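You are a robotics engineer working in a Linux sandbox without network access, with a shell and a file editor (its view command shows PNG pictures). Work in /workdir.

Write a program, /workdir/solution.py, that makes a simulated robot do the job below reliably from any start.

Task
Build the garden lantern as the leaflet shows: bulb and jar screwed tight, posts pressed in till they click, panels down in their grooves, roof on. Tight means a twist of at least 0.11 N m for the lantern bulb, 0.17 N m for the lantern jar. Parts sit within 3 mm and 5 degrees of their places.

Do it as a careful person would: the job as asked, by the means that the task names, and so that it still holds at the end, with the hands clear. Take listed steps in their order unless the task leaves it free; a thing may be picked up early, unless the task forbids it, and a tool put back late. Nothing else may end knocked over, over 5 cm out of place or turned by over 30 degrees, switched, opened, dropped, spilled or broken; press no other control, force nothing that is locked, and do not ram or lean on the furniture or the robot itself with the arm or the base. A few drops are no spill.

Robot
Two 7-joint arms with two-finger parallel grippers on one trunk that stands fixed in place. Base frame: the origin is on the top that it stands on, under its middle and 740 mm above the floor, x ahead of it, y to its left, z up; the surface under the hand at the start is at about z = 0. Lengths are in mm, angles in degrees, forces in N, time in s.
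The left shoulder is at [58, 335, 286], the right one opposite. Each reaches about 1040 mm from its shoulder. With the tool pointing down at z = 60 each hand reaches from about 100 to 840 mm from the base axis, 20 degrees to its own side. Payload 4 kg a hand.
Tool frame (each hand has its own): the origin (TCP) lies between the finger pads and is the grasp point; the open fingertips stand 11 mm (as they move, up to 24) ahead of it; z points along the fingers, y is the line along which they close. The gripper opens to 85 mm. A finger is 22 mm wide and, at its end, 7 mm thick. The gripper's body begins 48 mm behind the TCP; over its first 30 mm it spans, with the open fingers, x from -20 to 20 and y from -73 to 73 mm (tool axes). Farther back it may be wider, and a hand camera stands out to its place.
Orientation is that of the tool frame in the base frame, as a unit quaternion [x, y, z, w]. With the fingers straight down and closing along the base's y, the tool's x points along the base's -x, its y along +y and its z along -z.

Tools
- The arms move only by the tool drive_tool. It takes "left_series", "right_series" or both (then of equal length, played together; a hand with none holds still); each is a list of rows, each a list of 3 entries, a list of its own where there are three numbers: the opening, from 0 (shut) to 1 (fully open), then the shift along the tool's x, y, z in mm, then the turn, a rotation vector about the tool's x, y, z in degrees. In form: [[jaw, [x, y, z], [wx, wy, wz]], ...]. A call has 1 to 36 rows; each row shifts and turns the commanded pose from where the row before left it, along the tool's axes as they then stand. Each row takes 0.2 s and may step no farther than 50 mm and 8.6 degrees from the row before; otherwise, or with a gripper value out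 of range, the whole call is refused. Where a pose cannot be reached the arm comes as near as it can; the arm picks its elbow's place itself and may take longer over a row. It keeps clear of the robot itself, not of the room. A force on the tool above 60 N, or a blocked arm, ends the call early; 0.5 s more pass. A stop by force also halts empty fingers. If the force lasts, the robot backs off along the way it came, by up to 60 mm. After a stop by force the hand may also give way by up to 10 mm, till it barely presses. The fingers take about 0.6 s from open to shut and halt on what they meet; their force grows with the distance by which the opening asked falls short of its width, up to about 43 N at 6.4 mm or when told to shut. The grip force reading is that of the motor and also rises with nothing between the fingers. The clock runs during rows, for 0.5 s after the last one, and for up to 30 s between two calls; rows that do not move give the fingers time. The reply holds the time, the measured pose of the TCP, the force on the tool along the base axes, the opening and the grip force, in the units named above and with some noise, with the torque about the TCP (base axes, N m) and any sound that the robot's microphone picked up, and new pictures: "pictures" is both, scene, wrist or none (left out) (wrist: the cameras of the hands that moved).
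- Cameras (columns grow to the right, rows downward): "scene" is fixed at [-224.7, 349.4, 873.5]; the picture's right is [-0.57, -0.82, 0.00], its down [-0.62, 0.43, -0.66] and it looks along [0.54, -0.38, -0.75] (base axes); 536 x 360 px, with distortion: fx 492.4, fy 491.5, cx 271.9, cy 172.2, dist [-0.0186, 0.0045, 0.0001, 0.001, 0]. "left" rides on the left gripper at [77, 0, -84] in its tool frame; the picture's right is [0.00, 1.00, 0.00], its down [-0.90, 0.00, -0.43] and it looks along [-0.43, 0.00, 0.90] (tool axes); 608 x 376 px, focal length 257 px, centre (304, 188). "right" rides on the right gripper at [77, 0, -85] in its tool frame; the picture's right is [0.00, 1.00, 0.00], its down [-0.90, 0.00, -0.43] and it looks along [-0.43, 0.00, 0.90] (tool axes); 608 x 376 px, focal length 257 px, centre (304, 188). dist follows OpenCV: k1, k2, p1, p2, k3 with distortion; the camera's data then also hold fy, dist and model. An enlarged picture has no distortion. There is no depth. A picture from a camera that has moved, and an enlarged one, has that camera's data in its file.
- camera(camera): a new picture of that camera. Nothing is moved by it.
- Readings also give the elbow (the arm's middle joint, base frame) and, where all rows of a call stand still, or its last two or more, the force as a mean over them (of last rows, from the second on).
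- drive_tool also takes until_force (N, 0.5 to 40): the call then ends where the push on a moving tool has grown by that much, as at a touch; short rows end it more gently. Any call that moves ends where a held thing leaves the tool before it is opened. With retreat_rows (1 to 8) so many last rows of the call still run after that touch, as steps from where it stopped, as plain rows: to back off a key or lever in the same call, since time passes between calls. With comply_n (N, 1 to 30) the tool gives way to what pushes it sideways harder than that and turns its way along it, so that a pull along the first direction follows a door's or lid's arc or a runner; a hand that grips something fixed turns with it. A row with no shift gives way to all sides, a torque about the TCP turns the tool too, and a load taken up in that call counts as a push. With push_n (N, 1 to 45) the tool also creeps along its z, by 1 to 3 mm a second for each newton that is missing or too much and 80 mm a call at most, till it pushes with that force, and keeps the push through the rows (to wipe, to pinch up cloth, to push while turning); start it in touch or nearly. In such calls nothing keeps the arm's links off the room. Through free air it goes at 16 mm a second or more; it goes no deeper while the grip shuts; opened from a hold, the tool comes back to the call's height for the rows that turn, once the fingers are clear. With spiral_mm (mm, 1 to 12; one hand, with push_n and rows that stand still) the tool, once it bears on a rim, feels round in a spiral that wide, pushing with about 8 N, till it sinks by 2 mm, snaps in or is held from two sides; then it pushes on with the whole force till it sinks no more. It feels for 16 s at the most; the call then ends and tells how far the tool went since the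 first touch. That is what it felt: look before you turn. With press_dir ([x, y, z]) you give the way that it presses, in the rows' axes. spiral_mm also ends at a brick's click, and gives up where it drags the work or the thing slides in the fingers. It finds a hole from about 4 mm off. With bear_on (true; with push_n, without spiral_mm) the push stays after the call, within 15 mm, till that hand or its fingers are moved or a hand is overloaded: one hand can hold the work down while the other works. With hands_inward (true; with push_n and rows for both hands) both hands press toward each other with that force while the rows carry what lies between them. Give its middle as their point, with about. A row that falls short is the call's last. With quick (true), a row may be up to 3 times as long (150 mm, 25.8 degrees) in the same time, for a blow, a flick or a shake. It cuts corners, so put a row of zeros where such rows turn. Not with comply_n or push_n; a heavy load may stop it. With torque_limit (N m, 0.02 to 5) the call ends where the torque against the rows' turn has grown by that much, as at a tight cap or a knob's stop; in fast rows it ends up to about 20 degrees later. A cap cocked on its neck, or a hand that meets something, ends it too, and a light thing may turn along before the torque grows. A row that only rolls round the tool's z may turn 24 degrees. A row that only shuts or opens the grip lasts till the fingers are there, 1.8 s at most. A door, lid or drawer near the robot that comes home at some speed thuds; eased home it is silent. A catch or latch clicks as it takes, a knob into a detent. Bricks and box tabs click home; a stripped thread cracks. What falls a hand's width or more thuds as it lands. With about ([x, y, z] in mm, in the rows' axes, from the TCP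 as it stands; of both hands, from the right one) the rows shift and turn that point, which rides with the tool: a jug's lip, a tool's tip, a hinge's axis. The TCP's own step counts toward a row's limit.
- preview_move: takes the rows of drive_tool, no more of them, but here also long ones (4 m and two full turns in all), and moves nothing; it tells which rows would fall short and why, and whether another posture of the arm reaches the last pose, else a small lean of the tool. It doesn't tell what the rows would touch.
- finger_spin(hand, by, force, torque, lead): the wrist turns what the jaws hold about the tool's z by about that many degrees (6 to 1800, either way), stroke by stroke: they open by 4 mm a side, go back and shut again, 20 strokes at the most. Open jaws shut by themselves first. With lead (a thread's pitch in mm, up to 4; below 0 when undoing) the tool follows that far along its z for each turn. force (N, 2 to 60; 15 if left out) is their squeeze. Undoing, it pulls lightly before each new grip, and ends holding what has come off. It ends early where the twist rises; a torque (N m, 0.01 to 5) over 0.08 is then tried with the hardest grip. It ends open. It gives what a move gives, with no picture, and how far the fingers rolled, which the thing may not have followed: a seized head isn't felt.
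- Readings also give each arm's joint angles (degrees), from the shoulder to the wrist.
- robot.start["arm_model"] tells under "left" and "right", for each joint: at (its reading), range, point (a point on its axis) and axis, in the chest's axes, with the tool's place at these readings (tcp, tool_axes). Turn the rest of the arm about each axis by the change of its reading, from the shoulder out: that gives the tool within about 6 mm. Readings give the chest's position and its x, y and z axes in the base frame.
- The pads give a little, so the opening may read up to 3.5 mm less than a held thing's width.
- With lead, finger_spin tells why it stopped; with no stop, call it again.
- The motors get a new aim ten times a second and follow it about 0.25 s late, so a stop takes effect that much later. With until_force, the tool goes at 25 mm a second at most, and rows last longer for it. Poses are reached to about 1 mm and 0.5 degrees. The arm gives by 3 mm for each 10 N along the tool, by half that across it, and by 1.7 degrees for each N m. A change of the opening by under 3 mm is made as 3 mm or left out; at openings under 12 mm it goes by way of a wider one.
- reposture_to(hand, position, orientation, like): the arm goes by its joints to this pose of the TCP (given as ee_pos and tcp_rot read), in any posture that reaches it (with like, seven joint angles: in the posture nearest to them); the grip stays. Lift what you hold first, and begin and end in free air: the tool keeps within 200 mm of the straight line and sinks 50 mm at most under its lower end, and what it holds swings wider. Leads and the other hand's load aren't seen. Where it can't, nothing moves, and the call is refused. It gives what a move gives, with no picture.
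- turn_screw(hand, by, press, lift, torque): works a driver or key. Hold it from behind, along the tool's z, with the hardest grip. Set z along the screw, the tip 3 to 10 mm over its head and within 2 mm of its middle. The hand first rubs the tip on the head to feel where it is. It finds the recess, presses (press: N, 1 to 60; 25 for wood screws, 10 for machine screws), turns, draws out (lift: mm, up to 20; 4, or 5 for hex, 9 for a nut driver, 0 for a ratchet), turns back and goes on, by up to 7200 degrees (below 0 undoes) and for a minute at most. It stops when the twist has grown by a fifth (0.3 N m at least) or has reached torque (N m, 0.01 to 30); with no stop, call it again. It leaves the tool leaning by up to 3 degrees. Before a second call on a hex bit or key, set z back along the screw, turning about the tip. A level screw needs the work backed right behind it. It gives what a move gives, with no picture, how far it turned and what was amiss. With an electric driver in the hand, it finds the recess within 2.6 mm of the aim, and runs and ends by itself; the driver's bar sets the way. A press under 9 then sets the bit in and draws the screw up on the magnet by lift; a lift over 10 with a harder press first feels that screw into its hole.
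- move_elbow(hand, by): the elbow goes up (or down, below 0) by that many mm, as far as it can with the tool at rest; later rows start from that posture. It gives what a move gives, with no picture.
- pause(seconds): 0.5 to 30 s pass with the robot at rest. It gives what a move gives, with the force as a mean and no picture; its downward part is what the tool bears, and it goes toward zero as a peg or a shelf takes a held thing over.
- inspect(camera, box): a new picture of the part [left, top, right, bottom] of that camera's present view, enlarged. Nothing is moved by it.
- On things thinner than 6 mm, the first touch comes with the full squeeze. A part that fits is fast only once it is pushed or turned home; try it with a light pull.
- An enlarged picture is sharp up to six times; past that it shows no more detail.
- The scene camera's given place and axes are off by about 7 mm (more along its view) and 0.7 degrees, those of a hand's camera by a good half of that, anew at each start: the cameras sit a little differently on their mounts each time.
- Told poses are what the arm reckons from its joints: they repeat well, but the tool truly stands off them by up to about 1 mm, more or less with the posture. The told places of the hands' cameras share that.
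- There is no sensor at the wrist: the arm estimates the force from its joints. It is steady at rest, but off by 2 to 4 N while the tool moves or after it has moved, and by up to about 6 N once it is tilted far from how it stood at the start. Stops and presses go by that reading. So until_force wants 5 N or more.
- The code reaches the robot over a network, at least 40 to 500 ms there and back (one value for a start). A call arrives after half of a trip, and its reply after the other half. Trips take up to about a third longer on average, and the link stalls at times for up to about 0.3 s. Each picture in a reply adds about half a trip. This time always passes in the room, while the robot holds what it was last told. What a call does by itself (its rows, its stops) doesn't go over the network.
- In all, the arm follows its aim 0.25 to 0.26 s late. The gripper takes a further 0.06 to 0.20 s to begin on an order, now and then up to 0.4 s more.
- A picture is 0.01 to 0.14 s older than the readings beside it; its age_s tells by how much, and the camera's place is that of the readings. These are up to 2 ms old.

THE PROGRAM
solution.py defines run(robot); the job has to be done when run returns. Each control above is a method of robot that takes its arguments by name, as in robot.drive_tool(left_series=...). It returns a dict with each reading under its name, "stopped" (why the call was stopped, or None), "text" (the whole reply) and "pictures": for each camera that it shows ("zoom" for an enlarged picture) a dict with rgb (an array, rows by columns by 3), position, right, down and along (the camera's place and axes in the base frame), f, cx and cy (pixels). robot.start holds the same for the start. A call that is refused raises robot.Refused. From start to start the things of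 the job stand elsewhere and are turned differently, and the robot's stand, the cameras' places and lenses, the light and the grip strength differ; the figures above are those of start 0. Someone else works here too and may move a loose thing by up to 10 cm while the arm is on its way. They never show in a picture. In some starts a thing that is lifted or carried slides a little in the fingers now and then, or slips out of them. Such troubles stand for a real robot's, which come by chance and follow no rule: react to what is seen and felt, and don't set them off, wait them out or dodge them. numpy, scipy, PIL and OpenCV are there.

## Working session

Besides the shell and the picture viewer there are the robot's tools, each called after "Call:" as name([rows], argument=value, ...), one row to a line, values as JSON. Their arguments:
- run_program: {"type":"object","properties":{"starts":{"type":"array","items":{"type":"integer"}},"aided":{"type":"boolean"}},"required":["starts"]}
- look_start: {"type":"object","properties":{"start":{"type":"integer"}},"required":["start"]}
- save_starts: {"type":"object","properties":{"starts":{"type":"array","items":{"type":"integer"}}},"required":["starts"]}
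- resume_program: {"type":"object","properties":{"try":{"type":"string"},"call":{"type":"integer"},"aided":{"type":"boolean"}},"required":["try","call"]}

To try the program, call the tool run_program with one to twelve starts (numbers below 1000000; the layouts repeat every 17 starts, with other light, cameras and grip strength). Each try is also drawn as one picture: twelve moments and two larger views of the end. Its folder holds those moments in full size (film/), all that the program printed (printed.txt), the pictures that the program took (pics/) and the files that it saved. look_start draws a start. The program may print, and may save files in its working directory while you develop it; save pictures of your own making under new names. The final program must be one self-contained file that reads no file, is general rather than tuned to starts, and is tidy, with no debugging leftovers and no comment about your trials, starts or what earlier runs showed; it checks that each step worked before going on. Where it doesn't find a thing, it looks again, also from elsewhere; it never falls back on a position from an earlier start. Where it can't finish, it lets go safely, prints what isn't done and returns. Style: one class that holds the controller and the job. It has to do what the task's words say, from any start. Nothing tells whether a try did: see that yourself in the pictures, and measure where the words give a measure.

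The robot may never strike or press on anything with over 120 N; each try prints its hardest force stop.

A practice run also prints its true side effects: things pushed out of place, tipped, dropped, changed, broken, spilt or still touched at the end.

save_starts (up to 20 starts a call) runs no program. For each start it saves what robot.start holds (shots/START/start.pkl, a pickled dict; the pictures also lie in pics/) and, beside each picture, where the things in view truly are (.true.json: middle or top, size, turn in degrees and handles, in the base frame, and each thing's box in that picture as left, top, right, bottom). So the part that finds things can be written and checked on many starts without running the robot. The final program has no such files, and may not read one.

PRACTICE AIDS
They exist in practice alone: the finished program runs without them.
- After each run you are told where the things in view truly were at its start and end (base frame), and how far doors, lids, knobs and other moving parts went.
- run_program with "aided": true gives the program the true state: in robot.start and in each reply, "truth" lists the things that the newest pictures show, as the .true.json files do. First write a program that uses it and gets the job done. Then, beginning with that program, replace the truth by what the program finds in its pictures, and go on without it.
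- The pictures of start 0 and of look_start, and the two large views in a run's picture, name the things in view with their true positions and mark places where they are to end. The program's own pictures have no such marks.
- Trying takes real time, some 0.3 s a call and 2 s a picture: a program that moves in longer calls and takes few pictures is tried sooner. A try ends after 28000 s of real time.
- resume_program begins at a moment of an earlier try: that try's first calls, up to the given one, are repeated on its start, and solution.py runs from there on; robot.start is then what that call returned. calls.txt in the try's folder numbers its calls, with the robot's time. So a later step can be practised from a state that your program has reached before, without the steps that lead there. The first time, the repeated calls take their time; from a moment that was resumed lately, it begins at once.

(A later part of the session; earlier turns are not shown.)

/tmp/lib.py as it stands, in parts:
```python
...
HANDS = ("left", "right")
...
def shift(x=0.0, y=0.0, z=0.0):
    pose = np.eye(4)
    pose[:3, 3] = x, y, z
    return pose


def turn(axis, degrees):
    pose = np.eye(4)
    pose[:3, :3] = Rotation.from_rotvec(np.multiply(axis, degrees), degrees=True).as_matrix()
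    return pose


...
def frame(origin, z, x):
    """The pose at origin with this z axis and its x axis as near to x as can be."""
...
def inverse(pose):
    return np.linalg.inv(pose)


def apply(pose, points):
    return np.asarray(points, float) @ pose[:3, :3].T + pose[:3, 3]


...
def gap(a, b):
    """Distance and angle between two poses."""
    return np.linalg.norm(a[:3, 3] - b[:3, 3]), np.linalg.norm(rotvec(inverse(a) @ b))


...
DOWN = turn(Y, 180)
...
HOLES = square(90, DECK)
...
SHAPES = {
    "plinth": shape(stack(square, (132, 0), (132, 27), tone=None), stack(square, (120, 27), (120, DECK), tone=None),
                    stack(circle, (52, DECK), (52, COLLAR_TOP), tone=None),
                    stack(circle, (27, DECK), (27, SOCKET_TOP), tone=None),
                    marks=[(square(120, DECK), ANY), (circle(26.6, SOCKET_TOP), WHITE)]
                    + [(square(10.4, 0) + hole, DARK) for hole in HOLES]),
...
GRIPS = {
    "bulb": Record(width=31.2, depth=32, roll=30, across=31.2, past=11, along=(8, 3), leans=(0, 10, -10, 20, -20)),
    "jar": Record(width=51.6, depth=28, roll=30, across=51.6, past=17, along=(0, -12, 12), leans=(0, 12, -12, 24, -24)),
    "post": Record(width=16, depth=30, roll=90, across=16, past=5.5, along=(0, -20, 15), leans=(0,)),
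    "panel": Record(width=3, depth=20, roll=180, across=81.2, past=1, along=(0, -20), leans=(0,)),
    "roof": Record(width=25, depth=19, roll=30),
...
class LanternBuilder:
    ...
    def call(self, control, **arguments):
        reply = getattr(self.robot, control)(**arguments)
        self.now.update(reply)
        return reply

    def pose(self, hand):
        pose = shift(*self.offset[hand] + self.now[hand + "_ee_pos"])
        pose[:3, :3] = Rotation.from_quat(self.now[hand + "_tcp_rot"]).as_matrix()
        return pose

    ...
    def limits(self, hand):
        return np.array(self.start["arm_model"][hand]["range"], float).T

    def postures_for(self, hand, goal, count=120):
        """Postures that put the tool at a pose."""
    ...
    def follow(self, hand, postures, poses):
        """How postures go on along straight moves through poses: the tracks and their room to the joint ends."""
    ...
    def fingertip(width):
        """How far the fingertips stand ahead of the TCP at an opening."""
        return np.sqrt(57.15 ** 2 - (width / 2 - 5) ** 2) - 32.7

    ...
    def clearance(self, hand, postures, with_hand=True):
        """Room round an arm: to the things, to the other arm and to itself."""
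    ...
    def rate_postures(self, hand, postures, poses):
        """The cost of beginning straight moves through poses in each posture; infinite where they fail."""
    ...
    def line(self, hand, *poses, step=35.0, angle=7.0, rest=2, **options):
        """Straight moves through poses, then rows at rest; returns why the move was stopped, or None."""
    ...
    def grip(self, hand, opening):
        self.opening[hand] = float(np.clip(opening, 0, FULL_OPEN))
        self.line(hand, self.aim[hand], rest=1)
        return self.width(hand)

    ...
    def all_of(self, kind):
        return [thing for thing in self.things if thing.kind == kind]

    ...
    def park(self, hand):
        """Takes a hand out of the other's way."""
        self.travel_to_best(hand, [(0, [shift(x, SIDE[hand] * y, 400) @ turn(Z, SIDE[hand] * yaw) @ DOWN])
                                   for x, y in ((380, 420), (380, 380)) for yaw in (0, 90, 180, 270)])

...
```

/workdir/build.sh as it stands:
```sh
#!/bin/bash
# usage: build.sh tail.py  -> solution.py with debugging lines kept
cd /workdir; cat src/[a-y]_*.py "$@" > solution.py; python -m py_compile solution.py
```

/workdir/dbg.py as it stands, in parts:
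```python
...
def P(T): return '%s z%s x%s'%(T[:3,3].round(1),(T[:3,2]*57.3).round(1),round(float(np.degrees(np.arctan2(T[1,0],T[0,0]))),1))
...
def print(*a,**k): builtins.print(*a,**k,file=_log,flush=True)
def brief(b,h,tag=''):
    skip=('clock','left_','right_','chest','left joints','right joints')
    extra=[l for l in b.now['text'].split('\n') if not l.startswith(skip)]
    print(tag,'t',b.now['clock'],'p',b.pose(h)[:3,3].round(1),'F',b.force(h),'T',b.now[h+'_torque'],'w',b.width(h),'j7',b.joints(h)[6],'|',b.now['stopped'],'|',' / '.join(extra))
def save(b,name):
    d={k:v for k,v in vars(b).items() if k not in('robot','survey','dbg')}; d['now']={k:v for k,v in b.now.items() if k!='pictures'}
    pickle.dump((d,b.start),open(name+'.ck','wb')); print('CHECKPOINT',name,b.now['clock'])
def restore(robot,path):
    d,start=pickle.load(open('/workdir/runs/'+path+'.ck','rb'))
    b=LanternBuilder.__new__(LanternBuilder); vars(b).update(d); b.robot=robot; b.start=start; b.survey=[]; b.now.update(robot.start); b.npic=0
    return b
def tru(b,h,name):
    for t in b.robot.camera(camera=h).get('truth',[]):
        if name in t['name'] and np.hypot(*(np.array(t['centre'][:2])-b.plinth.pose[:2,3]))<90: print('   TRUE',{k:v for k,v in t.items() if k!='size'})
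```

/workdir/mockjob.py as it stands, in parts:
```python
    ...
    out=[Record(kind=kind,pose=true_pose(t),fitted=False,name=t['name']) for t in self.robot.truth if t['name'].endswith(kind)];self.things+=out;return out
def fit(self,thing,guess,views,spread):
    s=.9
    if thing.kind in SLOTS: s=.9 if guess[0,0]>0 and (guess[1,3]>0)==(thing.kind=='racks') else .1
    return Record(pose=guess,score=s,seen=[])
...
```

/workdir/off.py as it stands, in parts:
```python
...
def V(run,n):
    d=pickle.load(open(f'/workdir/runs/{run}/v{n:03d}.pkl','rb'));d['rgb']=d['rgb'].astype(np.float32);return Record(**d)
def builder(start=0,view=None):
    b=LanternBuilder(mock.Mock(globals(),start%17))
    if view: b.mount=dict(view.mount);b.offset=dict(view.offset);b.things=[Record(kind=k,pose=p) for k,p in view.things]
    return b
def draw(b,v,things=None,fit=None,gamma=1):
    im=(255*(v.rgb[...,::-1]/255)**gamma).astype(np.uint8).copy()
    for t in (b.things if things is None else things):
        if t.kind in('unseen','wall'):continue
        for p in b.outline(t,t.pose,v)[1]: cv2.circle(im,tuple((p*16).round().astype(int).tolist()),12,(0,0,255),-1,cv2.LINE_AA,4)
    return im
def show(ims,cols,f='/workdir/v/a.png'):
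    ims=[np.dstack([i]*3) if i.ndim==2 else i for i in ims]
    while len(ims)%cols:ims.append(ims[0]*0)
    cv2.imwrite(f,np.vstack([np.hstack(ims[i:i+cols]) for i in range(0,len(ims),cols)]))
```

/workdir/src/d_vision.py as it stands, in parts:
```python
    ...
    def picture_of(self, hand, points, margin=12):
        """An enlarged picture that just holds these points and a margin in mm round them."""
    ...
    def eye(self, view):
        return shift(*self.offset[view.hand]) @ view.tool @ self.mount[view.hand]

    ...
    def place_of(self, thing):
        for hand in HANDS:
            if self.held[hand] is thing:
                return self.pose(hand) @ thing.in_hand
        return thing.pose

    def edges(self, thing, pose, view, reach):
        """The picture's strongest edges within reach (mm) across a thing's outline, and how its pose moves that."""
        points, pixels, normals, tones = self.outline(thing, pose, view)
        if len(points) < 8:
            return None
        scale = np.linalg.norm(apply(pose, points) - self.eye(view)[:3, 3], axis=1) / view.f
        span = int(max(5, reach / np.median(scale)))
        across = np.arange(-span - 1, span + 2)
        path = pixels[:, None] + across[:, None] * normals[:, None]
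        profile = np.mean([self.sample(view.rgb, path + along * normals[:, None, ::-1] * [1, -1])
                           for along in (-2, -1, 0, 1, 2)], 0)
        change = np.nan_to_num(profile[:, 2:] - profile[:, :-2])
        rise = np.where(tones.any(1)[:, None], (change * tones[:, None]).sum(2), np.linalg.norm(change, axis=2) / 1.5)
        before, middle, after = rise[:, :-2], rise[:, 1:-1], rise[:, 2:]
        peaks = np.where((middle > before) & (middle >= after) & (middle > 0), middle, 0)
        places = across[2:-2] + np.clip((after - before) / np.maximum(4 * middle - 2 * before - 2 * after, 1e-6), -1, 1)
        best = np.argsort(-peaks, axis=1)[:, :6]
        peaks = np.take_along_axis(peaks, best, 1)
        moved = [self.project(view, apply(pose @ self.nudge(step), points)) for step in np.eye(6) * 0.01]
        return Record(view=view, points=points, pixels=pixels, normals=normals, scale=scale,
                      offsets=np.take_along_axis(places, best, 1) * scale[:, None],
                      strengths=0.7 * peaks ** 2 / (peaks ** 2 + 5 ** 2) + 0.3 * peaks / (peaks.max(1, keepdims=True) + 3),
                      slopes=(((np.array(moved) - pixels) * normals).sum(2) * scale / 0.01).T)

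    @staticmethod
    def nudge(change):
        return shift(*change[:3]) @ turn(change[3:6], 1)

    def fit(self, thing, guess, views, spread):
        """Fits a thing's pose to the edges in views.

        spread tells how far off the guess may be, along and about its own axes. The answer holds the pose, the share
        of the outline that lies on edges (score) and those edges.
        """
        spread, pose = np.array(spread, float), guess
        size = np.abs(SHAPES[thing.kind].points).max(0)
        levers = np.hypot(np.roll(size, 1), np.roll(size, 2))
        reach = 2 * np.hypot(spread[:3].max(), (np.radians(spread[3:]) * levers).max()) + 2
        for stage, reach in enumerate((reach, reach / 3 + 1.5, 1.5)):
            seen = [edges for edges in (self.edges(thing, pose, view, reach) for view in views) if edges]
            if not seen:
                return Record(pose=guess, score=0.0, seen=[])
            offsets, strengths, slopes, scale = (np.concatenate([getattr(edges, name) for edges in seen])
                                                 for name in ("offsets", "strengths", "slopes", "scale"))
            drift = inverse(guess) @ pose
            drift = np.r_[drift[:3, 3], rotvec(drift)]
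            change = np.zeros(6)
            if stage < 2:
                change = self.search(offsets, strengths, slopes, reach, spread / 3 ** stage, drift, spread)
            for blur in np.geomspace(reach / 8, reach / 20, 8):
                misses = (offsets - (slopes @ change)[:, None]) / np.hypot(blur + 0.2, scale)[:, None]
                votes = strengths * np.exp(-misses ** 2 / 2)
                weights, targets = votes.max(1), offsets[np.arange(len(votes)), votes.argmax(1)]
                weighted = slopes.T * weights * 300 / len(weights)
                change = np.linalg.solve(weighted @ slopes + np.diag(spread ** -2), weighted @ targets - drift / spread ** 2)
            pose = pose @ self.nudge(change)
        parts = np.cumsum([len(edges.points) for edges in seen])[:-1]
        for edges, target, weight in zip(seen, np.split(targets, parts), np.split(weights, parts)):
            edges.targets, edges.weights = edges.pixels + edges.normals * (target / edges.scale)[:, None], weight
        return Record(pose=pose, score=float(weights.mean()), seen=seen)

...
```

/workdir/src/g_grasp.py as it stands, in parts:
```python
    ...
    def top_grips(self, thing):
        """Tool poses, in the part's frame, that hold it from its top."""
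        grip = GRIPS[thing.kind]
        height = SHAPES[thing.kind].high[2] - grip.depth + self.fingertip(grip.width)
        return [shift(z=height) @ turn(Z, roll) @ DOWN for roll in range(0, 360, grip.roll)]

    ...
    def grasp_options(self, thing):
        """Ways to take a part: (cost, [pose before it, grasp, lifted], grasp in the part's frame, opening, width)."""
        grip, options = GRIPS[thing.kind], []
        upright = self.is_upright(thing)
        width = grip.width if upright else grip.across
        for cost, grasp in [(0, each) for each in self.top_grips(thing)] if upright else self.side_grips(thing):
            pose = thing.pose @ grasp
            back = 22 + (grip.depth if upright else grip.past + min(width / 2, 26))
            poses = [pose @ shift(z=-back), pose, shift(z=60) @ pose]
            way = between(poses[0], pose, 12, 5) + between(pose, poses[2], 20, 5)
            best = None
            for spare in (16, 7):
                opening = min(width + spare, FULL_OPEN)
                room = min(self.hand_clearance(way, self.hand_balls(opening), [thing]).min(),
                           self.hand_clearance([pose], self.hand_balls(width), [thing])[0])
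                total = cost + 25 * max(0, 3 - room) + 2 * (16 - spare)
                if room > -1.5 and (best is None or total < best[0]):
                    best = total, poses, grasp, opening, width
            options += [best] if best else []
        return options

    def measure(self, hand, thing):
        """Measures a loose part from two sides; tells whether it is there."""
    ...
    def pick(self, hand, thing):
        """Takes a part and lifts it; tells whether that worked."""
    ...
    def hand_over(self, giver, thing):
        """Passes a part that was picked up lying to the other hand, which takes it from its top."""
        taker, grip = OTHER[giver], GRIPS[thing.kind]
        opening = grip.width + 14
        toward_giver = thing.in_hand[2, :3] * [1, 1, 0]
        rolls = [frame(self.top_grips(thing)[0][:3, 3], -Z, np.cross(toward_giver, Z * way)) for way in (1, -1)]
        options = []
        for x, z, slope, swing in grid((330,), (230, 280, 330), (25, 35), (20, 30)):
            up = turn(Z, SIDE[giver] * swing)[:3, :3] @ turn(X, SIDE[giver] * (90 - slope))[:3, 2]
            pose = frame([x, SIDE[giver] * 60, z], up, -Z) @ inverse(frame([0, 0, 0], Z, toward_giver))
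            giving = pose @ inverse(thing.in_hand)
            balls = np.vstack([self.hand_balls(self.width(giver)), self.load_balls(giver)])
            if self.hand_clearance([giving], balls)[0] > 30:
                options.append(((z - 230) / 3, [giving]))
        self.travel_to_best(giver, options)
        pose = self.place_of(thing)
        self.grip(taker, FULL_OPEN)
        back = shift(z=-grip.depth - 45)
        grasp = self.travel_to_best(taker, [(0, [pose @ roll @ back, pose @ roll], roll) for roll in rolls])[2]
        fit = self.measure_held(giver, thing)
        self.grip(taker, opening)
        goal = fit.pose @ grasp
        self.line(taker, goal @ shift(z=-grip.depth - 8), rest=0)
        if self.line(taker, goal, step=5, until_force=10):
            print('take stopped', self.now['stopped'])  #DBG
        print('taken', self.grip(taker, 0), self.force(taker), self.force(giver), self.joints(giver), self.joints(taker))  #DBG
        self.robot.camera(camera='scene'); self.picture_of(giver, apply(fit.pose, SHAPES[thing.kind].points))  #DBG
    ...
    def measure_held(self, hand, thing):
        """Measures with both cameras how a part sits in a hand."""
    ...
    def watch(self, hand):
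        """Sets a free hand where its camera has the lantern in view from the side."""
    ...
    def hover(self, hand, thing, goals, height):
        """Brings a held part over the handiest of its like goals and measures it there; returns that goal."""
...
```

```bash
cd /workdir && cat runs/010_start0/log.txt
```

```text
start t 128.7 p [328.9 -34.9 136. ] F [0.3 0.  0.8] T [0.07, 0.06, 0.06] w 30.8 j7 -99.6 | None | 
above t 129.9 p [328.5 -35.5 133.6] F [ 0.4 -0.1  1.1] T [0.06, 0.11, 0.0] w 30.8 j7 -99.8 | None | 
down t 132.8 p [328.2 -35.4 120.5] F [ 1.  -0.6  0.4] T [0.05, 0.2, -0.03] w 30.8 j7 -101.4 | stopped in row 12 (right hand): the force on the tool changed by as much as was asked; the commanded pose now lies on the row's line, as far along as the tool got | stopped in row 12 (right hand): the force on the tool changed by as much as was asked; the commanded pose now lies on the row's line, as far along as the tool got
   TRUE {'name': 'lantern plinth', 'centre': [330.0, -36.0, 40.0], 'yaw': 95.0, 'tilt': 0, 'foot_top_z': [0.0, 79.0]}
   TRUE {'name': 'lantern bulb', 'centre': [330.0, -36.0, 97.0], 'yaw': -169.0, 'tilt': 0, 'foot_top_z': [66.0, 128.0]}
spin t 203.2 p [329.1 -36.1 115.5] F [ 0.6  0.9 -0.2] T [-0.05, 0.11, -0.02] w 45.1 j7 -69.6 | the twist at the wrist rose to the torque asked for | fingers rolled: 682.0 / strokes: 7 / stopped: the twist at the wrist rose to the torque asked for
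   TRUE {'name': 'lantern plinth', 'centre': [329.0, -36.0, 40.0], 'yaw': 95.0, 'tilt': 0, 'foot_top_z': [0.0, 79.0]}
   TRUE {'name': 'lantern bulb', 'centre': [329.0, -36.0, 91.0], 'yaw': -164.0, 'tilt': 0, 'foot_top_z': [60.0, 122.0]}
spin t 214.9 p [328.8 -35.9 115.7] F [ 0.3 -0.4  0.5] T [0.1, 0.07, -0.04] w 45.1 j7 -73.3 | the twist at the wrist rose to the torque asked for | fingers rolled: 2.0 / strokes: 2 / stopped: the twist at the wrist rose to the torque asked for
   TRUE {'name': 'lantern plinth', 'centre': [329.0, -36.0, 40.0], 'yaw': 95.0, 'tilt': 0, 'foot_top_z': [0.0, 79.0]}
   TRUE {'name': 'lantern bulb', 'centre': [329.0, -36.0, 91.0], 'yaw': -167.0, 'tilt': 0, 'foot_top_z': [60.0, 122.0]}
spin t 226.9 p [328.9 -36.  115.7] F [ 0.6  0.7 -0.6] T [-0.08, 0.13, -0.02] w 45.1 j7 -76.4 | the twist at the wrist rose to the torque asked for | fingers rolled: 2.0 / strokes: 2 / stopped: the twist at the wrist rose to the torque asked for
   TRUE {'name': 'lantern plinth', 'centre': [329.0, -36.0, 40.0], 'yaw': 95.0, 'tilt': 0, 'foot_top_z': [0.0, 79.0]}
   TRUE {'name': 'lantern bulb', 'centre': [329.0, -36.0, 91.0], 'yaw': -167.0, 'tilt': 0, 'foot_top_z': [60.0, 122.0]}
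spin t 238.9 p [328.9 -36.1 115.7] F [ 0.8  0.1 -0.4] T [0.08, 0.03, 0.04] w 45.1 j7 -79.4 | the twist at the wrist rose to the torque asked for | fingers rolled: 2.0 / strokes: 2 / stopped: the twist at the wrist rose to the torque asked for
   TRUE {'name': 'lantern plinth', 'centre': [329.0, -36.0, 40.0], 'yaw': 92.0, 'tilt': 0, 'foot_top_z': [0.0, 79.0]}
   TRUE {'name': 'lantern bulb', 'centre': [329.0, -36.0, 91.0], 'yaw': -169.0, 'tilt': 0, 'foot_top_z': [60.0, 122.0]}
```

```bash
cd /workdir && cat runs/010_start0/calls.txt | tail -17 | head -9 | cut -c1-150; cat > e6.py <<'E'
def run(robot):
    b=restore(robot,'009_start0/bulbhover'); h='right'; bulb=b.held[h]
    goal=b.goal@inverse(bulb.in_hand)
    b.line(h,shift(z=21)@goal,step=3)
    b.line(h,shift(z=-6)@goal,step=1.5,until_force=6); brief(b,h,'down')
    b.call('finger_spin',hand=h,by=1080,force=20,torque=0.12,lead=3); brief(b,h,'spin'); tru(b,'left','')
    print(b.now['text'])
    b.aim[h]=b.pose(h); b.opening[h]=45; b.call('pause',seconds=.5); save(b,'spun')
    b.grip(h,0); brief(b,h,'grip')
    for lim in (0.15,0.2,0.25,0.3,0.4,0.5,0.7,1.0):
        b.line(h,b.aim[h],rest=4,push_n=20); 
        T0=b.pose(h)
        b.line(h,*[b.aim[h]]*6,b.aim[h]@turn(Z,14),angle=.5,rest=0,push_n=20,torque_limit=lim); brief(b,h,'lim %s turned %.1f'%(lim,gap(T0,b.pose(h))[1])); tru(b,'left','')
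        for i in range(2): b.call('pause',seconds=1); print('    ',b.now[h+'_torque'],b.now.get(h+'_mean force'))
        b.grip(h,40); b.grip(h,0); tru(b,'left','bulb')
E
./build.sh dbg.py e6.py
```

```text
77 128.7 s pause
78 129.9 s drive_tool
79 132.8 s drive_tool
80 132.9 s camera
81 133.0 s inspect
82 203.2 s finger_spin
83 203.2 s camera
84 203.3 s inspect
85 214.9 s finger_spin
```

Call:
resume_program(try="009_start0", call=77, aided=true)

```text
start 0: the program ran to its end; ended at 303 s after 70 calls; force stops 0; side effects: gl bulb is still touched; picture: runs/011_start0/film.png
truly, at the start (base frame, mm): lantern plinth middle [330.0, -36.0, 40.0], turned 95.0 degrees; pierced panel middle [241.0, 244.0, 65.0], turned -95.0 degrees; pierced panel middle [301.0, 239.0, 65.0], turned -95.0 degrees; pierced panel middle [361.0, 234.0, 65.0], turned -95.0 degrees; pierced panel middle [420.0, 229.0, 65.0], turned -95.0 degrees; lantern roof middle [423.0, -386.0, 44.0], turned -106.0 degrees; lantern bulb middle [191.0, 93.0, 25.0], turned -166.0 degrees; lantern jar middle [336.0, 131.0, 35.0], turned 51.0 degrees; grooved post middle [218.0, -244.0, 77.0], turned -88.0 degrees; grooved post middle [220.0, -298.0, 77.0], turned -88.0 degrees; grooved post middle [222.0, -352.0, 77.0], turned -88.0 degrees; grooved post middle [224.0, -406.0, 77.0], turned -88.0 degrees; lantern leaflet middle [601.0, -68.0, 133.0], turned -91.0 degrees; panel board middle [327.0, 192.0, 16.0], turned -95.0 degrees; post board middle [316.0, -322.0, 14.0], turned -88.0 degrees
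truly, at the end (base frame, mm): lantern plinth middle [330.0, -36.0, 40.0], turned 95.0 degrees; pierced panel middle [241.0, 244.0, 65.0], turned -95.0 degrees; pierced panel middle [301.0, 239.0, 65.0], turned -95.0 degrees; pierced panel middle [361.0, 234.0, 65.0], turned -95.0 degrees; pierced panel middle [420.0, 229.0, 65.0], turned -95.0 degrees; lantern roof middle [423.0, -386.0, 44.0], turned -106.0 degrees; lantern bulb middle [330.0, -36.0, 91.0], turned -169.0 degrees; lantern jar middle [336.0, 131.0, 35.0], turned 51.0 degrees; grooved post middle [218.0, -244.0, 77.0], turned -88.0 degrees; grooved post middle [220.0, -298.0, 77.0], turned -88.0 degrees; grooved post middle [222.0, -352.0, 77.0], turned -88.0 degrees; grooved post middle [224.0, -406.0, 77.0], turned -88.0 degrees; panel board middle [327.0, 192.0, 16.0], turned -95.0 degrees; lantern leaflet middle [601.0, -68.0, 133.0], turned -91.0 degrees; post board middle [316.0, -322.0, 14.0], turned -88.0 degrees
```

```bash
cd /workdir && cat runs/011_start0/log.txt | sed "s/{'name': 'lantern//; s/'centre'//; s/, 'tilt.*//" | cut -c1-260
```

```text
down t 132.8 p [328.2 -35.4 120.5] F [ 1.  -0.6  0.4] T [0.05, 0.2, -0.03] w 30.8 j7 -101.4 | stopped in row 12 (right hand): the force on the tool changed by as much as was asked; the commanded pose now lies on the row's line, as far along as the tool got | s
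spin t 203.9 p [328.8 -36.  116.6] F [1.  0.6 0.7] T [-0.03, 0.26, -0.02] w 45.1 j7 -17.9 | the twist at the wrist rose to the torque asked for | fingers rolled: 709.0 / strokes: 7 / stopped: the twist at the wrist rose to the torque asked for
   TRUE  plinth', : [330.0, -36.0, 40.0], 'yaw': 95.0
   TRUE  bulb', : [330.0, -36.0, 91.0], 'yaw': -159.0
clock: 203.9
left_ee_pos: [328.6, 178.7, 341.1]
left_tcp_rot: [0.653, 0.654, -0.271, 0.271]
left_contact_force: [-2.5, 1.1, 2.0]
left_mean force: [-2.5, 1.15, 2.03]
left_torque: [0.09, -0.33, 0.12]
left_grip_width: 85.0
left_finger_force: 0.0
left_joint angles: [-15.5, -0.1, -1.1, 118.0, -44.1, 79.9, -60.5]
left_elbow: [58.1, 335.0, 707.0]
right_ee_pos: [329.3, -35.9, 116.0]
right_tcp_rot: [0.971, 0.239, 0.021, 0.005]
right_contact_force: [1.0, 0.6, 0.7]
right_mean force: [0.88, 0.6, 0.74]
right_torque: [-0.03, 0.26, -0.02]
right_grip_width: 45.1
right_finger_force: 0.1
right_joint angles: [54.5, 26.1, 7.8, 113.5, -2.6, 39.0, -17.9]
right_elbow: [171.9, -182.1, 663.2]
chest position: [0.1, -0.0, 285.8]
chest axes: [[1.0, 0.0, 0.0], [0.0, 1.0, 0.0], [0.0, 0.0, 1.0]]
fingers rolled: 709.0
strokes: 7
stopped: the twist at the wrist rose to the torque asked for
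CHECKPOINT spun 205.0
grip t 206.2 p [328.8 -36.  116.7] F [0.8 0.7 1. ] T [-0.06, 0.25, -0.03] w 30.8 j7 -17.9 | None | 
lim 0.15 turned 5.0 t 212.9 p [328.9 -36.  116.6] F [1.  0.  0.7] T [-0.06, 0.28, 0.08] w 30.8 j7 -22.0 | stopped in row 17 (right hand): the torque grew by the amount asked; the commanded pose is now the measured one | stopped in row 17 (right hand): the torq
   TRUE  plinth', : [330.0, -36.0, 40.0], 'yaw': 95.0
   TRUE  bulb', : [330.0, -36.0, 91.0], 'yaw': -164.0
     [-0.07, 0.27, 0.11] [1.17, 0.05, 0.29]
     [-0.07, 0.28, 0.12] [1.2, -0.03, 0.17]
   TRUE  bulb', : [330.0, -36.0, 91.0], 'yaw': -164.0
lim 0.2 turned 5.4 t 224.7 p [328.9 -36.  116.6] F [ 0.8 -1.   1. ] T [0.14, 0.17, 0.0] w 30.8 j7 -26.4 | stopped in row 20 (right hand): the torque grew by the amount asked; the commanded pose is now the measured one | stopped in row 20 (right hand): the torq
   TRUE  plinth', : [330.0, -36.0, 40.0], 'yaw': 95.0
   TRUE  bulb', : [330.0, -36.0, 91.0], 'yaw': -169.0
     [0.13, 0.15, 0.02] [0.96, -1.11, 0.61]
     [0.14, 0.15, 0.07] [1.07, -1.19, 0.53]
   TRUE  bulb', : [330.0, -36.0, 91.0], 'yaw': -169.0
lim 0.25 turned 0.1 t 234.4 p [329.  -35.9 116.6] F [ 1.  -1.4  1.2] T [0.15, 0.15, 0.05] w 30.8 j7 -26.4 | stopped in row 9 (right hand): the torque grew by the amount asked; the commanded pose is now the measured one | stopped in row 9 (right hand): the torq
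   TRUE  plinth', : [330.0, -36.0, 40.0], 'yaw': 95.0
   TRUE  bulb', : [330.0, -36.0, 91.0], 'yaw': -169.0
     [0.16, 0.14, 0.07] [0.99, -1.38, 0.68]
     [0.16, 0.15, 0.14] [0.96, -1.46, 0.57]
   TRUE  bulb', : [330.0, -36.0, 91.0], 'yaw': -169.0
lim 0.3 turned 0.2 t 243.8 p [329.  -35.9 116.6] F [ 0.9 -1.3  1.2] T [0.07, 0.19, 0.01] w 30.8 j7 -26.2 | stopped in row 9 (right hand): the torque grew by the amount asked; the commanded pose is now the measured one | stopped in row 9 (right hand): the torqu
   TRUE  plinth', : [330.0, -36.0, 40.0], 'yaw': 95.0
   TRUE  bulb', : [330.0, -36.0, 91.0], 'yaw': -169.0
     [0.09, 0.17, 0.01] [0.85, -1.16, 0.87]
     [0.1, 0.17, 0.02] [0.76, -1.17, 0.71]
   TRUE  bulb', : [330.0, -36.0, 91.0], 'yaw': -169.0
lim 0.4 turned 0.3 t 253.5 p [329.  -35.9 116.6] F [ 0.8 -1.4  1.2] T [0.13, 0.15, 0.06] w 30.8 j7 -26.3 | stopped in row 10 (right hand): the torque grew by the amount asked; the commanded pose is now the measured one | stopped in row 10 (right hand): the tor
   TRUE  plinth', : [330.0, -36.0, 40.0], 'yaw': 95.0
   TRUE  bulb', : [330.0, -36.0, 91.0], 'yaw': -169.0
     [0.13, 0.15, 0.06] [0.84, -1.27, 0.72]
     [0.13, 0.15, 0.09] [0.82, -1.29, 0.57]
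   TRUE  bulb', : [330.0, -36.0, 91.0], 'yaw': -169.0
lim 0.5 turned 0.5 t 263.4 p [329.1 -35.9 116.6] F [ 0.6 -0.9  1.1] T [0.05, 0.18, 0.09] w 30.8 j7 -26.5 | stopped in row 10 (right hand): the torque grew by the amount asked; the commanded pose is now the measured one | stopped in row 10 (right hand): the tor
   TRUE  plinth', : [330.0, -36.0, 40.0], 'yaw': 95.0
   TRUE  bulb', : [330.0, -36.0, 91.0], 'yaw': -169.0
     [0.05, 0.18, 0.14] [0.67, -0.84, 0.72]
     [0.07, 0.15, 0.24] [0.73, -1.03, 0.62]
   TRUE  bulb', : [330.0, -36.0, 91.0], 'yaw': -169.0
lim 0.7 turned 13.1 t 278.8 p [330.5 -35.8 114.7] F [-2.1 -4.  19.8] T [-0.01, -0.03, 0.37] w 30.8 j7 -37.2 | None | 
   TRUE  plinth', : [330.0, -36.0, 40.0], 'yaw': 95.0
   TRUE  bulb', : [330.0, -36.0, 91.0], 'yaw': -169.0
     [0.0, -0.02, 0.29] [-2.17, -3.88, 19.75]
     [0.01, 0.01, 0.23] [-2.14, -3.89, 19.79]
   TRUE  bulb', : [330.0, -36.0, 91.0], 'yaw': -169.0
lim 1.0 turned 13.3 t 296.4 p [332.  -36.4 113. ] F [-1.4 -5.3 19.6] T [-0.23, 0.04, 0.57] w 30.8 j7 -48.0 | None | 
   TRUE  plinth', : [330.0, -36.0, 40.0], 'yaw': 95.0
   TRUE  bulb', : [330.0, -36.0, 91.0], 'yaw': -169.0
     [-0.23, 0.04, 0.53] [-1.41, -5.24, 19.55]
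     [-0.2, 0.03, 0.47] [-1.49, -5.24, 19.56]
   TRUE  bulb', : [330.0, -36.0, 91.0], 'yaw': -169.0
```

```bash
cd /workdir && grep -n pause runs/011_start0/calls.txt | head -3; python - <<'E'
s=open('dbg.py').read()
s=s.replace("""'|',b.now['stopped'],'|',' / '.join(extra))""","""'|',' / '.join(extra).replace('the commanded pose','cp')[:230])""")
s=s.replace("""print('   TRUE',{k:v for k,v in t.items() if k!='size'})""","""print('   TRUE',t['name'].split()[-1],t['centre'],'yaw',t['yaw'],'tilt',t['tilt'],t['foot_top_z'])""")
open('dbg.py','w').write(s)
E
cat > e6.py <<'E'
def run(robot):
    b=restore(robot,'011_start0/spun'); h='right'; bulb=b.held[h]
    b.line(h,frame(apply(b.plinth.pose,Z*115),-Z,b.aim[h][:3,0]),step=2,angle=1)
    b.grip(h,0); b.line(h,*[b.aim[h]]*4,b.aim[h]@turn(Z,30),angle=1,rest=0,push_n=20,torque_limit=.25); brief(b,h,'tight'); tru(b,'left','')
    b.grip(h,50); b.held[h]=None; bulb.pose=b.plinth.pose@shift(z=91); b.line(h,shift(z=70)@b.aim[h],step=15)
    b.park(h)
    jar=b.all_of('jar')[0]
    b.measure('left',jar); b.pick('left',jar); b.hand_over('left',jar); b.watch('left')
    goals=[b.plinth.pose@shift(z=94)@turn(Z,a) for a in range(0,360,45)]
    b.goal=b.hover('right',jar,goals,80); tru(b,'left','jar'); b.call('pause',seconds=.5); save(b,'jarhover')
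    b.line(h,shift(z=17)@b.goal@inverse(jar.in_hand),step=5,until_force=8); brief(b,h,'low')
    fit=b.measure_held(h,jar); print(P(inverse(b.goal)@fit.pose)); tru(b,'left','jar')
    b.line(h,shift(z=14)@b.goal@inverse(jar.in_hand),step=2)
    b.line(h,shift(z=-6)@b.goal@inverse(jar.in_hand),step=1.5,until_force=6); brief(b,h,'down'); tru(b,'left','')
    b.call('finger_spin',hand=h,by=1080,force=20,torque=0.1,lead=3); brief(b,h,'spin'); tru(b,'left','')
    b.aim[h]=b.pose(h); b.opening[h]=66
    b.line(h,frame(apply(b.plinth.pose,Z*b.aim[h][2,3]),-Z,b.aim[h][:3,0]),step=2,angle=1)
    for lim in (.25,.35,.5,.7):
        b.grip(h,0); T0=b.pose(h); b.line(h,*[b.aim[h]]*4,b.aim[h]@turn(Z,30),angle=1,rest=0,push_n=20,torque_limit=lim); brief(b,h,'lim %s turned %.1f'%(lim,gap(T0,b.pose(h))[1])); tru(b,'left','')
        b.grip(h,66)
    b.held[h]=None; jar.pose=b.plinth.pose@shift(z=94); b.line(h,shift(z=70)@b.aim[h],step=15)
    b.call('pause',seconds=.5); save(b,'jardone')
    post=b.all_of('post')[-1]; b.measure(h,post); b.pick(h,post)
    goals=[b.plinth.pose@shift(*HOLES[0]+48.5*Z)@turn(Z,a) for a in range(0,360,90)]
    b.goal=b.hover(h,post,goals,60); tru(b,'left','post'); b.call('pause',seconds=.5); save(b,'posthover')
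E
./build.sh dbg.py e6.py
```

```text
77:77 128.7 s pause
82:82 205.0 s pause
87:87 214.5 s pause
```

Call:
resume_program(try="011_start0", call=82, aided=true)

```text
start 0: the program crashed; ended at 369 s after 74 calls; force stops 0; side effects: none; picture: runs/012_start0/film.png
truly, at the start (base frame, mm): lantern plinth middle [330.0, -36.0, 40.0], turned 95.0 degrees; pierced panel middle [241.0, 244.0, 65.0], turned -95.0 degrees; pierced panel middle [301.0, 239.0, 65.0], turned -95.0 degrees; pierced panel middle [361.0, 234.0, 65.0], turned -95.0 degrees; pierced panel middle [420.0, 229.0, 65.0], turned -95.0 degrees; lantern roof middle [423.0, -386.0, 44.0], turned -106.0 degrees; lantern bulb middle [191.0, 93.0, 25.0], turned -166.0 degrees; lantern jar middle [336.0, 131.0, 35.0], turned 51.0 degrees; grooved post middle [218.0, -244.0, 77.0], turned -88.0 degrees; grooved post middle [220.0, -298.0, 77.0], turned -88.0 degrees; grooved post middle [222.0, -352.0, 77.0], turned -88.0 degrees; grooved post middle [224.0, -406.0, 77.0], turned -88.0 degrees; lantern leaflet middle [601.0, -68.0, 133.0], turned -91.0 degrees; panel board middle [327.0, 192.0, 16.0], turned -95.0 degrees; post board middle [316.0, -322.0, 14.0], turned -88.0 degrees
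truly, at the end (base frame, mm): lantern plinth middle [330.0, -36.0, 40.0], turned 94.0 degrees; pierced panel middle [241.0, 244.0, 65.0], turned -95.0 degrees; pierced panel middle [301.0, 239.0, 65.0], turned -95.0 degrees; pierced panel middle [361.0, 234.0, 65.0], turned -95.0 degrees; pierced panel middle [420.0, 229.0, 65.0], turned -95.0 degrees; lantern roof middle [423.0, -386.0, 44.0], turned -106.0 degrees; lantern jar middle [330.0, -36.0, 97.0], turned 23.0 degrees; grooved post middle [218.0, -244.0, 77.0], turned -88.0 degrees; grooved post middle [220.0, -298.0, 77.0], turned -88.0 degrees; grooved post middle [222.0, -352.0, 77.0], turned -88.0 degrees; grooved post middle [224.0, -406.0, 77.0], turned -88.0 degrees; post board middle [316.0, -322.0, 14.0], turned -88.0 degrees; panel board middle [327.0, 192.0, 16.0], turned -95.0 degrees; lantern leaflet middle [601.0, -68.0, 133.0], turned -91.0 degrees
Traceback (most recent call last):
  File "solution.py", line 1079, in run
    post=b.all_of('post')[-1]; b.measure(h,post); b.pick(h,post)
                                                  ~~~~~~^^^^^^^^
  File "solution.py", line 945, in pick
    _, _, grasp, opening, width = self.travel_to_best(hand, self.grasp_options(thing))
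                                  ~~~~~~~~~~~~~~~~~~~^^^^^^^^^^^^^^^^^^^^^^^^^^^^^^^^^
  File "solution.py", line 786, in travel_to_best
    raise RuntimeError(f"the {hand} hand reaches none of {len(options)} poses")
RuntimeError: the right hand reaches none of 4 poses
```

```bash
cd /workdir && cat runs/012_start0/log.txt | cut -c1-300; grep -n pause runs/012_start0/calls.txt
```

```text
tight t 213.3 p [329.4 -36.  115.4] F [ 2.  -0.1  0.6] T [-0.12, 0.26, 0.02] w 30.4 j7 -23.4 | stopped in row 16 (right hand): the torque grew by the amount asked; cp is now the measured one
   TRUE plinth [330.0, -36.0, 40.0] yaw 95.0 tilt 0 [0.0, 79.0]
   TRUE bulb [330.0, -36.0, 91.0] yaw -169.0 tilt 0 [60.0, 122.0]
measure jar [335.5 131.6  35.7] z[-44.9  35.6   0.2] x-40.6 0.71
pick left jar [334.7 131.8  35.6] z[-45.1  35.2  -3.3] x141.9 0.76 moved [0.8 3.5] [ 14.4  27.4 -28.4 119.8  20.7  38.  -18.4]
gripped 50.8 42.4 [0.9 0.7 1.1]
lifted 50.8 None [ 1.5  1.3 -1.9]
held jar change [-0.3  0.3 -0.5] [-0.1  2.7 -0. ] 0.7 v 4
taken 50.8 [3.6 1.3 1.7] [-1.3  2.4  1. ] [  17.5    2.4  -14.5  126.4  -26.3   34.  -122.5] [ 28.2  30.7  18.8 116.  -73.6  79.3  56.4]
held jar change [ 0.2  1.7 -1.7] [ 1.1 -1.1  0. ] 0.74 v 7
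held jar change [-0.4 -0.3  0.3] [ 0.4  0.9 -0. ] 0.71 v 9
hover off [ 0.  -0.3 84. ] z[ 0.8 -0.1 57.3] x-0.3 [ 54.1  16.8  10.1 104.1  -5.1  58.5  97.9] 273.8
   TRUE jar [329.0, -35.0, 179.0] yaw -118.0 tilt 2 [130.0, 228.0]
CHECKPOINT jarhover 275.4
low t 279.1 p [328.5 -35.6 152.6] F [-0.5  0.1  1.3] T [0.07, -0.05, 0.14] w 50.8 j7 100.3 | 
held jar change [-0.3 -0.5  0.1] [-0.2 -0.4  0. ] 0.75 v 11
[-0.7 -0.7 17.2] z[-0.   0.1 57.3] x-0.2
   TRUE jar [329.0, -35.0, 112.0] yaw -118.0 tilt 2 [63.0, 160.0]
down t 282.3 p [328.5 -36.2 148.6] F [-0.3  1.   0.9] T [-0.1, 0.21, 0.15] w 50.8 j7 101.1 | stopped in row 4 (right hand): the force on the tool changed by as much as was asked; cp now lies on the row's line, as far along as the tool got
   TRUE plinth [330.0, -36.0, 40.0] yaw 95.0 tilt 0 [0.0, 79.0]
   TRUE bulb [330.0, -36.0, 91.0] yaw -169.0 tilt 0 [60.0, 122.0]
   TRUE jar [329.0, -35.0, 108.0] yaw -118.0 tilt 2 [59.0, 157.0]
spin t 333.0 p [329.3 -35.7 145.5] F [ 1.1  0.1 -0.8] T [-0.01, 0.24, 0.1] w 64.4 j7 -30.1 | fingers rolled: 554.0 / strokes: 5 / stopped: the twist at the wrist rose to the torque asked for
   TRUE plinth [330.0, -36.0, 40.0] yaw 94.0 tilt 0 [0.0, 79.0]
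   TRUE bulb [330.0, -36.0, 91.0] yaw -169.0 tilt 0 [60.0, 122.0]
   TRUE jar [330.0, -36.0, 97.0] yaw 42.0 tilt 0 [50.0, 145.0]
lim 0.25 turned 3.2 t 339.4 p [329.4 -35.5 145.7] F [1.  1.2 0.1] T [-0.14, 0.16, 0.18] w 51.4 j7 -34.8 | stopped in row 9 (right hand): the torque grew by the amount asked; cp is now the measured one
   TRUE plinth [330.0, -36.0, 40.0] yaw 94.0 tilt 0 [0.0, 79.0]
   TRUE bulb [330.0, -36.0, 91.0] yaw -169.0 tilt 0 [60.0, 122.0]
   TRUE jar [330.0, -36.0, 97.0] yaw 39.0 tilt 0 [50.0, 145.0]
lim 0.35 turned 16.6 t 349.7 p [329.5 -35.4 145.6] F [ 0.3 -0.5  1.2] T [0.09, 0.03, 0.11] w 51.4 j7 -49.1 | stopped in row 23 (right hand): the torque grew by the amount asked; cp is now the measured one
   TRUE plinth [330.0, -36.0, 40.0] yaw 94.0 tilt 0 [0.0, 79.0]
   TRUE bulb [330.0, -36.0, 91.0] yaw -169.0 tilt 0 [60.0, 122.0]
   TRUE jar [330.0, -36.0, 97.0] yaw 23.0 tilt 0 [49.0, 144.0]
lim 0.5 turned 0.1 t 354.1 p [329.5 -35.4 145.7] F [ 0.3 -0.2  0.9] T [0.08, 0.03, 0.06] w 51.4 j7 -49.3 | stopped in row 7 (right hand): the torque grew by the amount asked; cp is now the measured one
   TRUE plinth [330.0, -36.0, 40.0] yaw 94.0 tilt 0 [0.0, 79.0]
   TRUE bulb [330.0, -36.0, 91.0] yaw -169.0 tilt 0 [60.0, 122.0]
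   TRUE jar [330.0, -36.0, 97.0] yaw 23.0 tilt 0 [49.0, 144.0]
lim 0.7 turned 0.3 t 358.7 p [329.6 -35.4 145.7] F [0.1 0.4 0.4] T [-0.01, -0.01, 0.03] w 51.4 j7 -49.6 | stopped in row 7 (right hand): the torque grew by the amount asked; cp is now the measured one
   TRUE plinth [330.0, -36.0, 40.0] yaw 94.0 tilt 0 [0.0, 79.0]
   TRUE bulb [330.0, -36.0, 91.0] yaw -169.0 tilt 0 [60.0, 122.0]
   TRUE jar [330.0, -36.0, 97.0] yaw 23.0 tilt 0 [49.0, 144.0]
CHECKPOINT jardone 363.0
measure post [ 217.4 -243.3   76. ] z[-0.2 -0.  57.3] x1.6 0.8
77:77 128.7 s pause
82:82 205.0 s pause
124:124 275.4 s pause
152:152 363.0 s pause
```

```bash
cd /workdir && cat > t3.py <<'E'
from off import *
v=V('012_start0',14);b=builder(0,v)
print(b.limits('right'))
b.now['left_joint angles']=[-15.5, -0.1, -1.1, 118.0, -44.1, 79.9, -60.5]
for post in b.all_of('post'):
  for o in b.grasp_options(post):
    q=b.postures_for('right',o[1][0],400)
    if not len(q): print(P(o[1][1]),'no ik');continue
    tr,room=b.follow('right',q,o[1]); c=b.rate_postures('right',q,o[1]); i=room.argmax()
    print(P(o[1][1]),int(o[0]),len(q),room.max().round(),q[i].round(),b.clearance('right',q[i:i+1],False).round(),c.min().round())
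ims=[]
for n in (9,10,11,12):
    v=V('012_start0',n);b=builder(0,V('012_start0',n+2 if n<11 else n));jar=b.all_of('jar')[0]
    if n>10: ims+=[draw(b,v,[]),draw(b,v,[jar,b.all_of('plinth')[0]])]
show(ims,2)
E
python t3.py
```

```text
[[-175. -126. -175.    2. -175. -117. -175.]
 [ 175.  126.  175.  145.  175.  117.  175.]]
[ 222.5 -405.4  136.3] z[ -0.6  -1.  -57.3] x-175.7 0 304 1.0 [-114.   25. -112.  137.   29.   57.  167.] [45.] inf
[ 222.5 -405.4  136.3] z[ -0.6  -1.  -57.3] x-85.7 0 292 1.0 [-115.   24. -112.  137.   29.   57. -103.] [61.] inf
[ 222.5 -405.4  136.3] z[ -0.6  -1.  -57.3] x4.3 0 276 1.0 [-116.   23. -113.  137.   27.   56.  -11.] [75.] inf
[ 222.5 -405.4  136.3] z[ -0.6  -1.  -57.3] x94.3 0 316 1.0 [-114.   25. -112.  137.   29.   57.   76.] [61.] inf
[ 220.3 -351.4  136. ] z[ -0.3  -0.3 -57.3] x-177.7 0 228 -1.0 [-113.   20. -121.  139.   22.   54.  160.] [14.] inf
[ 220.3 -351.4  136. ] z[ -0.3  -0.3 -57.3] x-87.7 0 223 -1.0 [-115.   19. -122.  139.   21.   53. -109.] [38.] inf
[ 220.3 -351.4  136. ] z[ -0.3  -0.3 -57.3] x2.3 0 208 -1.0 [-113.   20. -121.  139.   22.   54.  -21.] [53.] inf
[ 220.3 -351.4  136. ] z[ -0.3  -0.3 -57.3] x92.3 0 227 -1.0 [-116.   19. -122.  139.   21.   53.   72.] [38.] inf
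[ 218.3 -297.   136. ] z[ -0.3   0.6 -57.3] x-179.5 0 218 -1.0 [ -99.   19. -122.  139.   19.   53.  144.] [14.] inf
[ 218.3 -297.   136. ] z[ -0.3   0.6 -57.3] x-89.6 0 236 -1.0 [ -97.   20. -122.  139.   20.   53. -128.] [38.] inf
[ 218.3 -297.   136. ] z[ -0.3   0.6 -57.3] x0.5 0 242 -1.0 [ -99.   19. -122.  139.   20.   53.  -37.] [52.] inf
[ 218.3 -297.   136. ] z[ -0.3   0.6 -57.3] x90.4 0 237 -1.0 [ -99.   19. -122.  139.   20.   53.   53.] [38.] inf
[ 216.7 -241.   136.8] z[ -0.1  -0.3 -57.3] x-179.6 0 309 1.0 [ -61.   25. -112.  137.   28.   57.  111.] [48.] inf
[ 216.7 -241.   136.8] z[ -0.1  -0.3 -57.3] x-89.6 0 330 1.0 [ -61.   25. -112.  137.   28.   57. -159.] [61.] inf
[ 216.7 -241.   136.8] z[ -0.1  -0.3 -57.3] x0.4 0 315 1.0 [ -58.   27. -112.  137.   30.   58.  -73.] [77.] inf
[ 216.7 -241.   136.8] z[ -0.1  -0.3 -57.3] x90.4 0 319 1.0 [ -60.   25. -112.  137.   28.   57.   20.] [63.] inf
```

View /workdir/v/a.png

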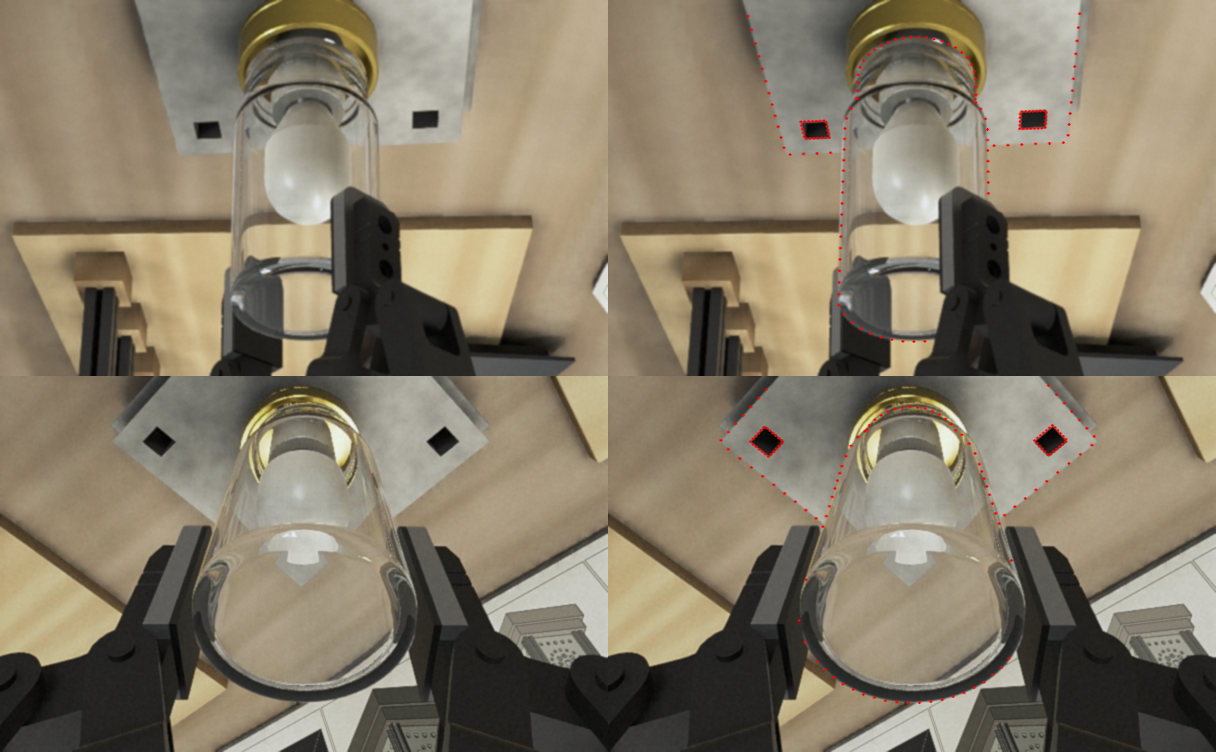

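```bash
cd /workdir && python - <<'E'
s=open('src/d_vision.py').read()
s=s.replace('''    def edges(self, thing, pose, view, reach):
        """The picture's strongest edges within reach (mm) across a thing's outline, and how its pose moves that."""''','''    def edges(self, thing, pose, view, reach, pivot):
        """The picture's strongest edges within reach (mm) across a thing's outline, and how its pose moves that."""''')
s=s.replace("apply(pose @ self.nudge(step), points)) for step","apply(pose @ self.nudge(step, pivot), points)) for step")
s=s.replace('''    def nudge(change):
        return shift(*change[:3]) @ turn(change[3:6], 1)
''','''    def nudge(change, pivot=np.eye(4)):
        return pivot @ shift(*change[:3]) @ turn(change[3:6], 1) @ inverse(pivot)
''')
s=s.replace("def fit(self, thing, guess, views, spread):","def fit(self, thing, guess, views, spread, pivot=np.eye(4)):")
s=s.replace('''        spread tells how far off the guess may be, along and about its own axes. The answer holds the pose, the share
        of the outline that lies on edges (score) and those edges.''','''        spread tells how far off the guess may be, along and about the axes of pivot, a pose in the thing's frame.
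        The answer holds the pose, the share of the outline that lies on edges (score) and those edges.''')
s=s.replace("size = np.abs(SHAPES[thing.kind].points).max(0)","size = np.abs(apply(inverse(pivot), SHAPES[thing.kind].points)).max(0)")
s=s.replace("self.edges(thing, pose, view, reach) for","self.edges(thing, pose, view, reach, pivot) for")
s=s.replace("drift = inverse(guess) @ pose\n","drift = inverse(guess @ pivot) @ pose @ pivot\n")
s=s.replace("pose = pose @ self.nudge(change)\n        parts","pose = pose @ self.nudge(change, pivot)\n        parts")
open('src/d_vision.py','w').write(s)
s=open('src/g_grasp.py').read()
s=s.replace('''        """Tool poses, in the part's frame, that hold it from its top."""
        grip = GRIPS[thing.kind]
        height = SHAPES[thing.kind].high[2] - grip.depth + self.fingertip(grip.width)
        return [shift(z=height) @ turn(Z, roll) @ DOWN for roll in range(0, 360, grip.roll)]''','''        """Costs and tool poses, in the part's frame, that hold it from its top."""
        grip = GRIPS[thing.kind]
        return [(8 * abs(rake), shift(z=SHAPES[thing.kind].high[2] - grip.depth / 2) @ turn(Z, roll) @ DOWN
                 @ turn(Y, rake) @ shift(z=grip.depth / 2 - self.fingertip(grip.width)))
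                for rake in ((0,) if thing.kind in ("bulb", "jar") else (0, 14, -14)) for roll in range(0, 360, grip.roll)]''')
s=s.replace("in [(0, each) for each in self.top_grips(thing)] if upright","in self.top_grips(thing) if upright")
s=s.replace("self.top_grips(thing)[0][:3, 3]","self.top_grips(thing)[0][1][:3, 3]")
s=s.replace('''        pose = self.place_of(thing)
        views = [self.picture_of(each, apply(pose, SHAPES[thing.kind].points)) for each in HANDS]
        fit = self.fit(thing, pose, views, [3, 3, 3, 3, 3, 0.01 if thing.kind in ("bulb", "jar") else 2])
''','''        thing.in_hand = frame(thing.in_hand[:3, 3] * [1, 0, 1], thing.in_hand[:3, 2] * [1, 0, 1], thing.in_hand[:3, 0])
        pose = self.place_of(thing)
        views = [self.picture_of(each, apply(pose, SHAPES[thing.kind].points)) for each in HANDS]
        pads = inverse(thing.in_hand) @ frame(Z * 10, thing.in_hand[:3, 2], np.cross(Y, thing.in_hand[:3, 2]))
        fit = self.fit(thing, pose, views, [3, 0.2, 3, 0.15, 3, 2], pads)
''')
open('src/g_grasp.py','w').write(s)
s=open('mockjob.py').read()
s=s.replace("def fit(self,thing,guess,views,spread):","def fit(self,thing,guess,views,spread,pivot=None):")
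open('mockjob.py','w').write(s)
E
cat > e6.py <<'E'
def run(robot):
    b=restore(robot,'012_start0/jardone'); h='right'; b.all_of('jar')[0].pose=b.plinth.pose@shift(z=96.5)
    post=b.all_of('post')[-1]; b.measure(h,post); b.pick(h,post)
    goals=[b.plinth.pose@shift(*HOLES[0]+48.5*Z)@turn(Z,a) for a in range(0,360,90)]
    b.goal=b.hover(h,post,goals,60); tru(b,'left','post'); b.call('pause',seconds=.5); save(b,'posthover')
    b.line(h,shift(z=28)@b.goal@inverse(post.in_hand),step=5,until_force=8); brief(b,h,'low')
    fit=b.measure_held(h,post); print(P(inverse(b.goal)@fit.pose)); tru(b,'left','post')
    b.picture_of('left',apply(b.goal,[[0,0,-48],[0,0,-10]]))
    b.line(h,shift(z=24)@b.goal@inverse(post.in_hand),step=2)
    b.line(h,shift(z=-6)@b.goal@inverse(post.in_hand),step=1.5,until_force=6); brief(b,h,'down'); tru(b,'left','post')
    for n in (10,20,30,40):
        b.line(h,b.aim[h],rest=8,push_n=n,press_dir=(-b.aim[h][2,:3]).tolist()); brief(b,h,'push %d'%n); tru(b,'left','post')
    b.picture_of('left',apply(b.goal,[[0,0,-48],[0,0,-10]]))
E
./build.sh dbg.py e6.py
```

```text
(no output)
```

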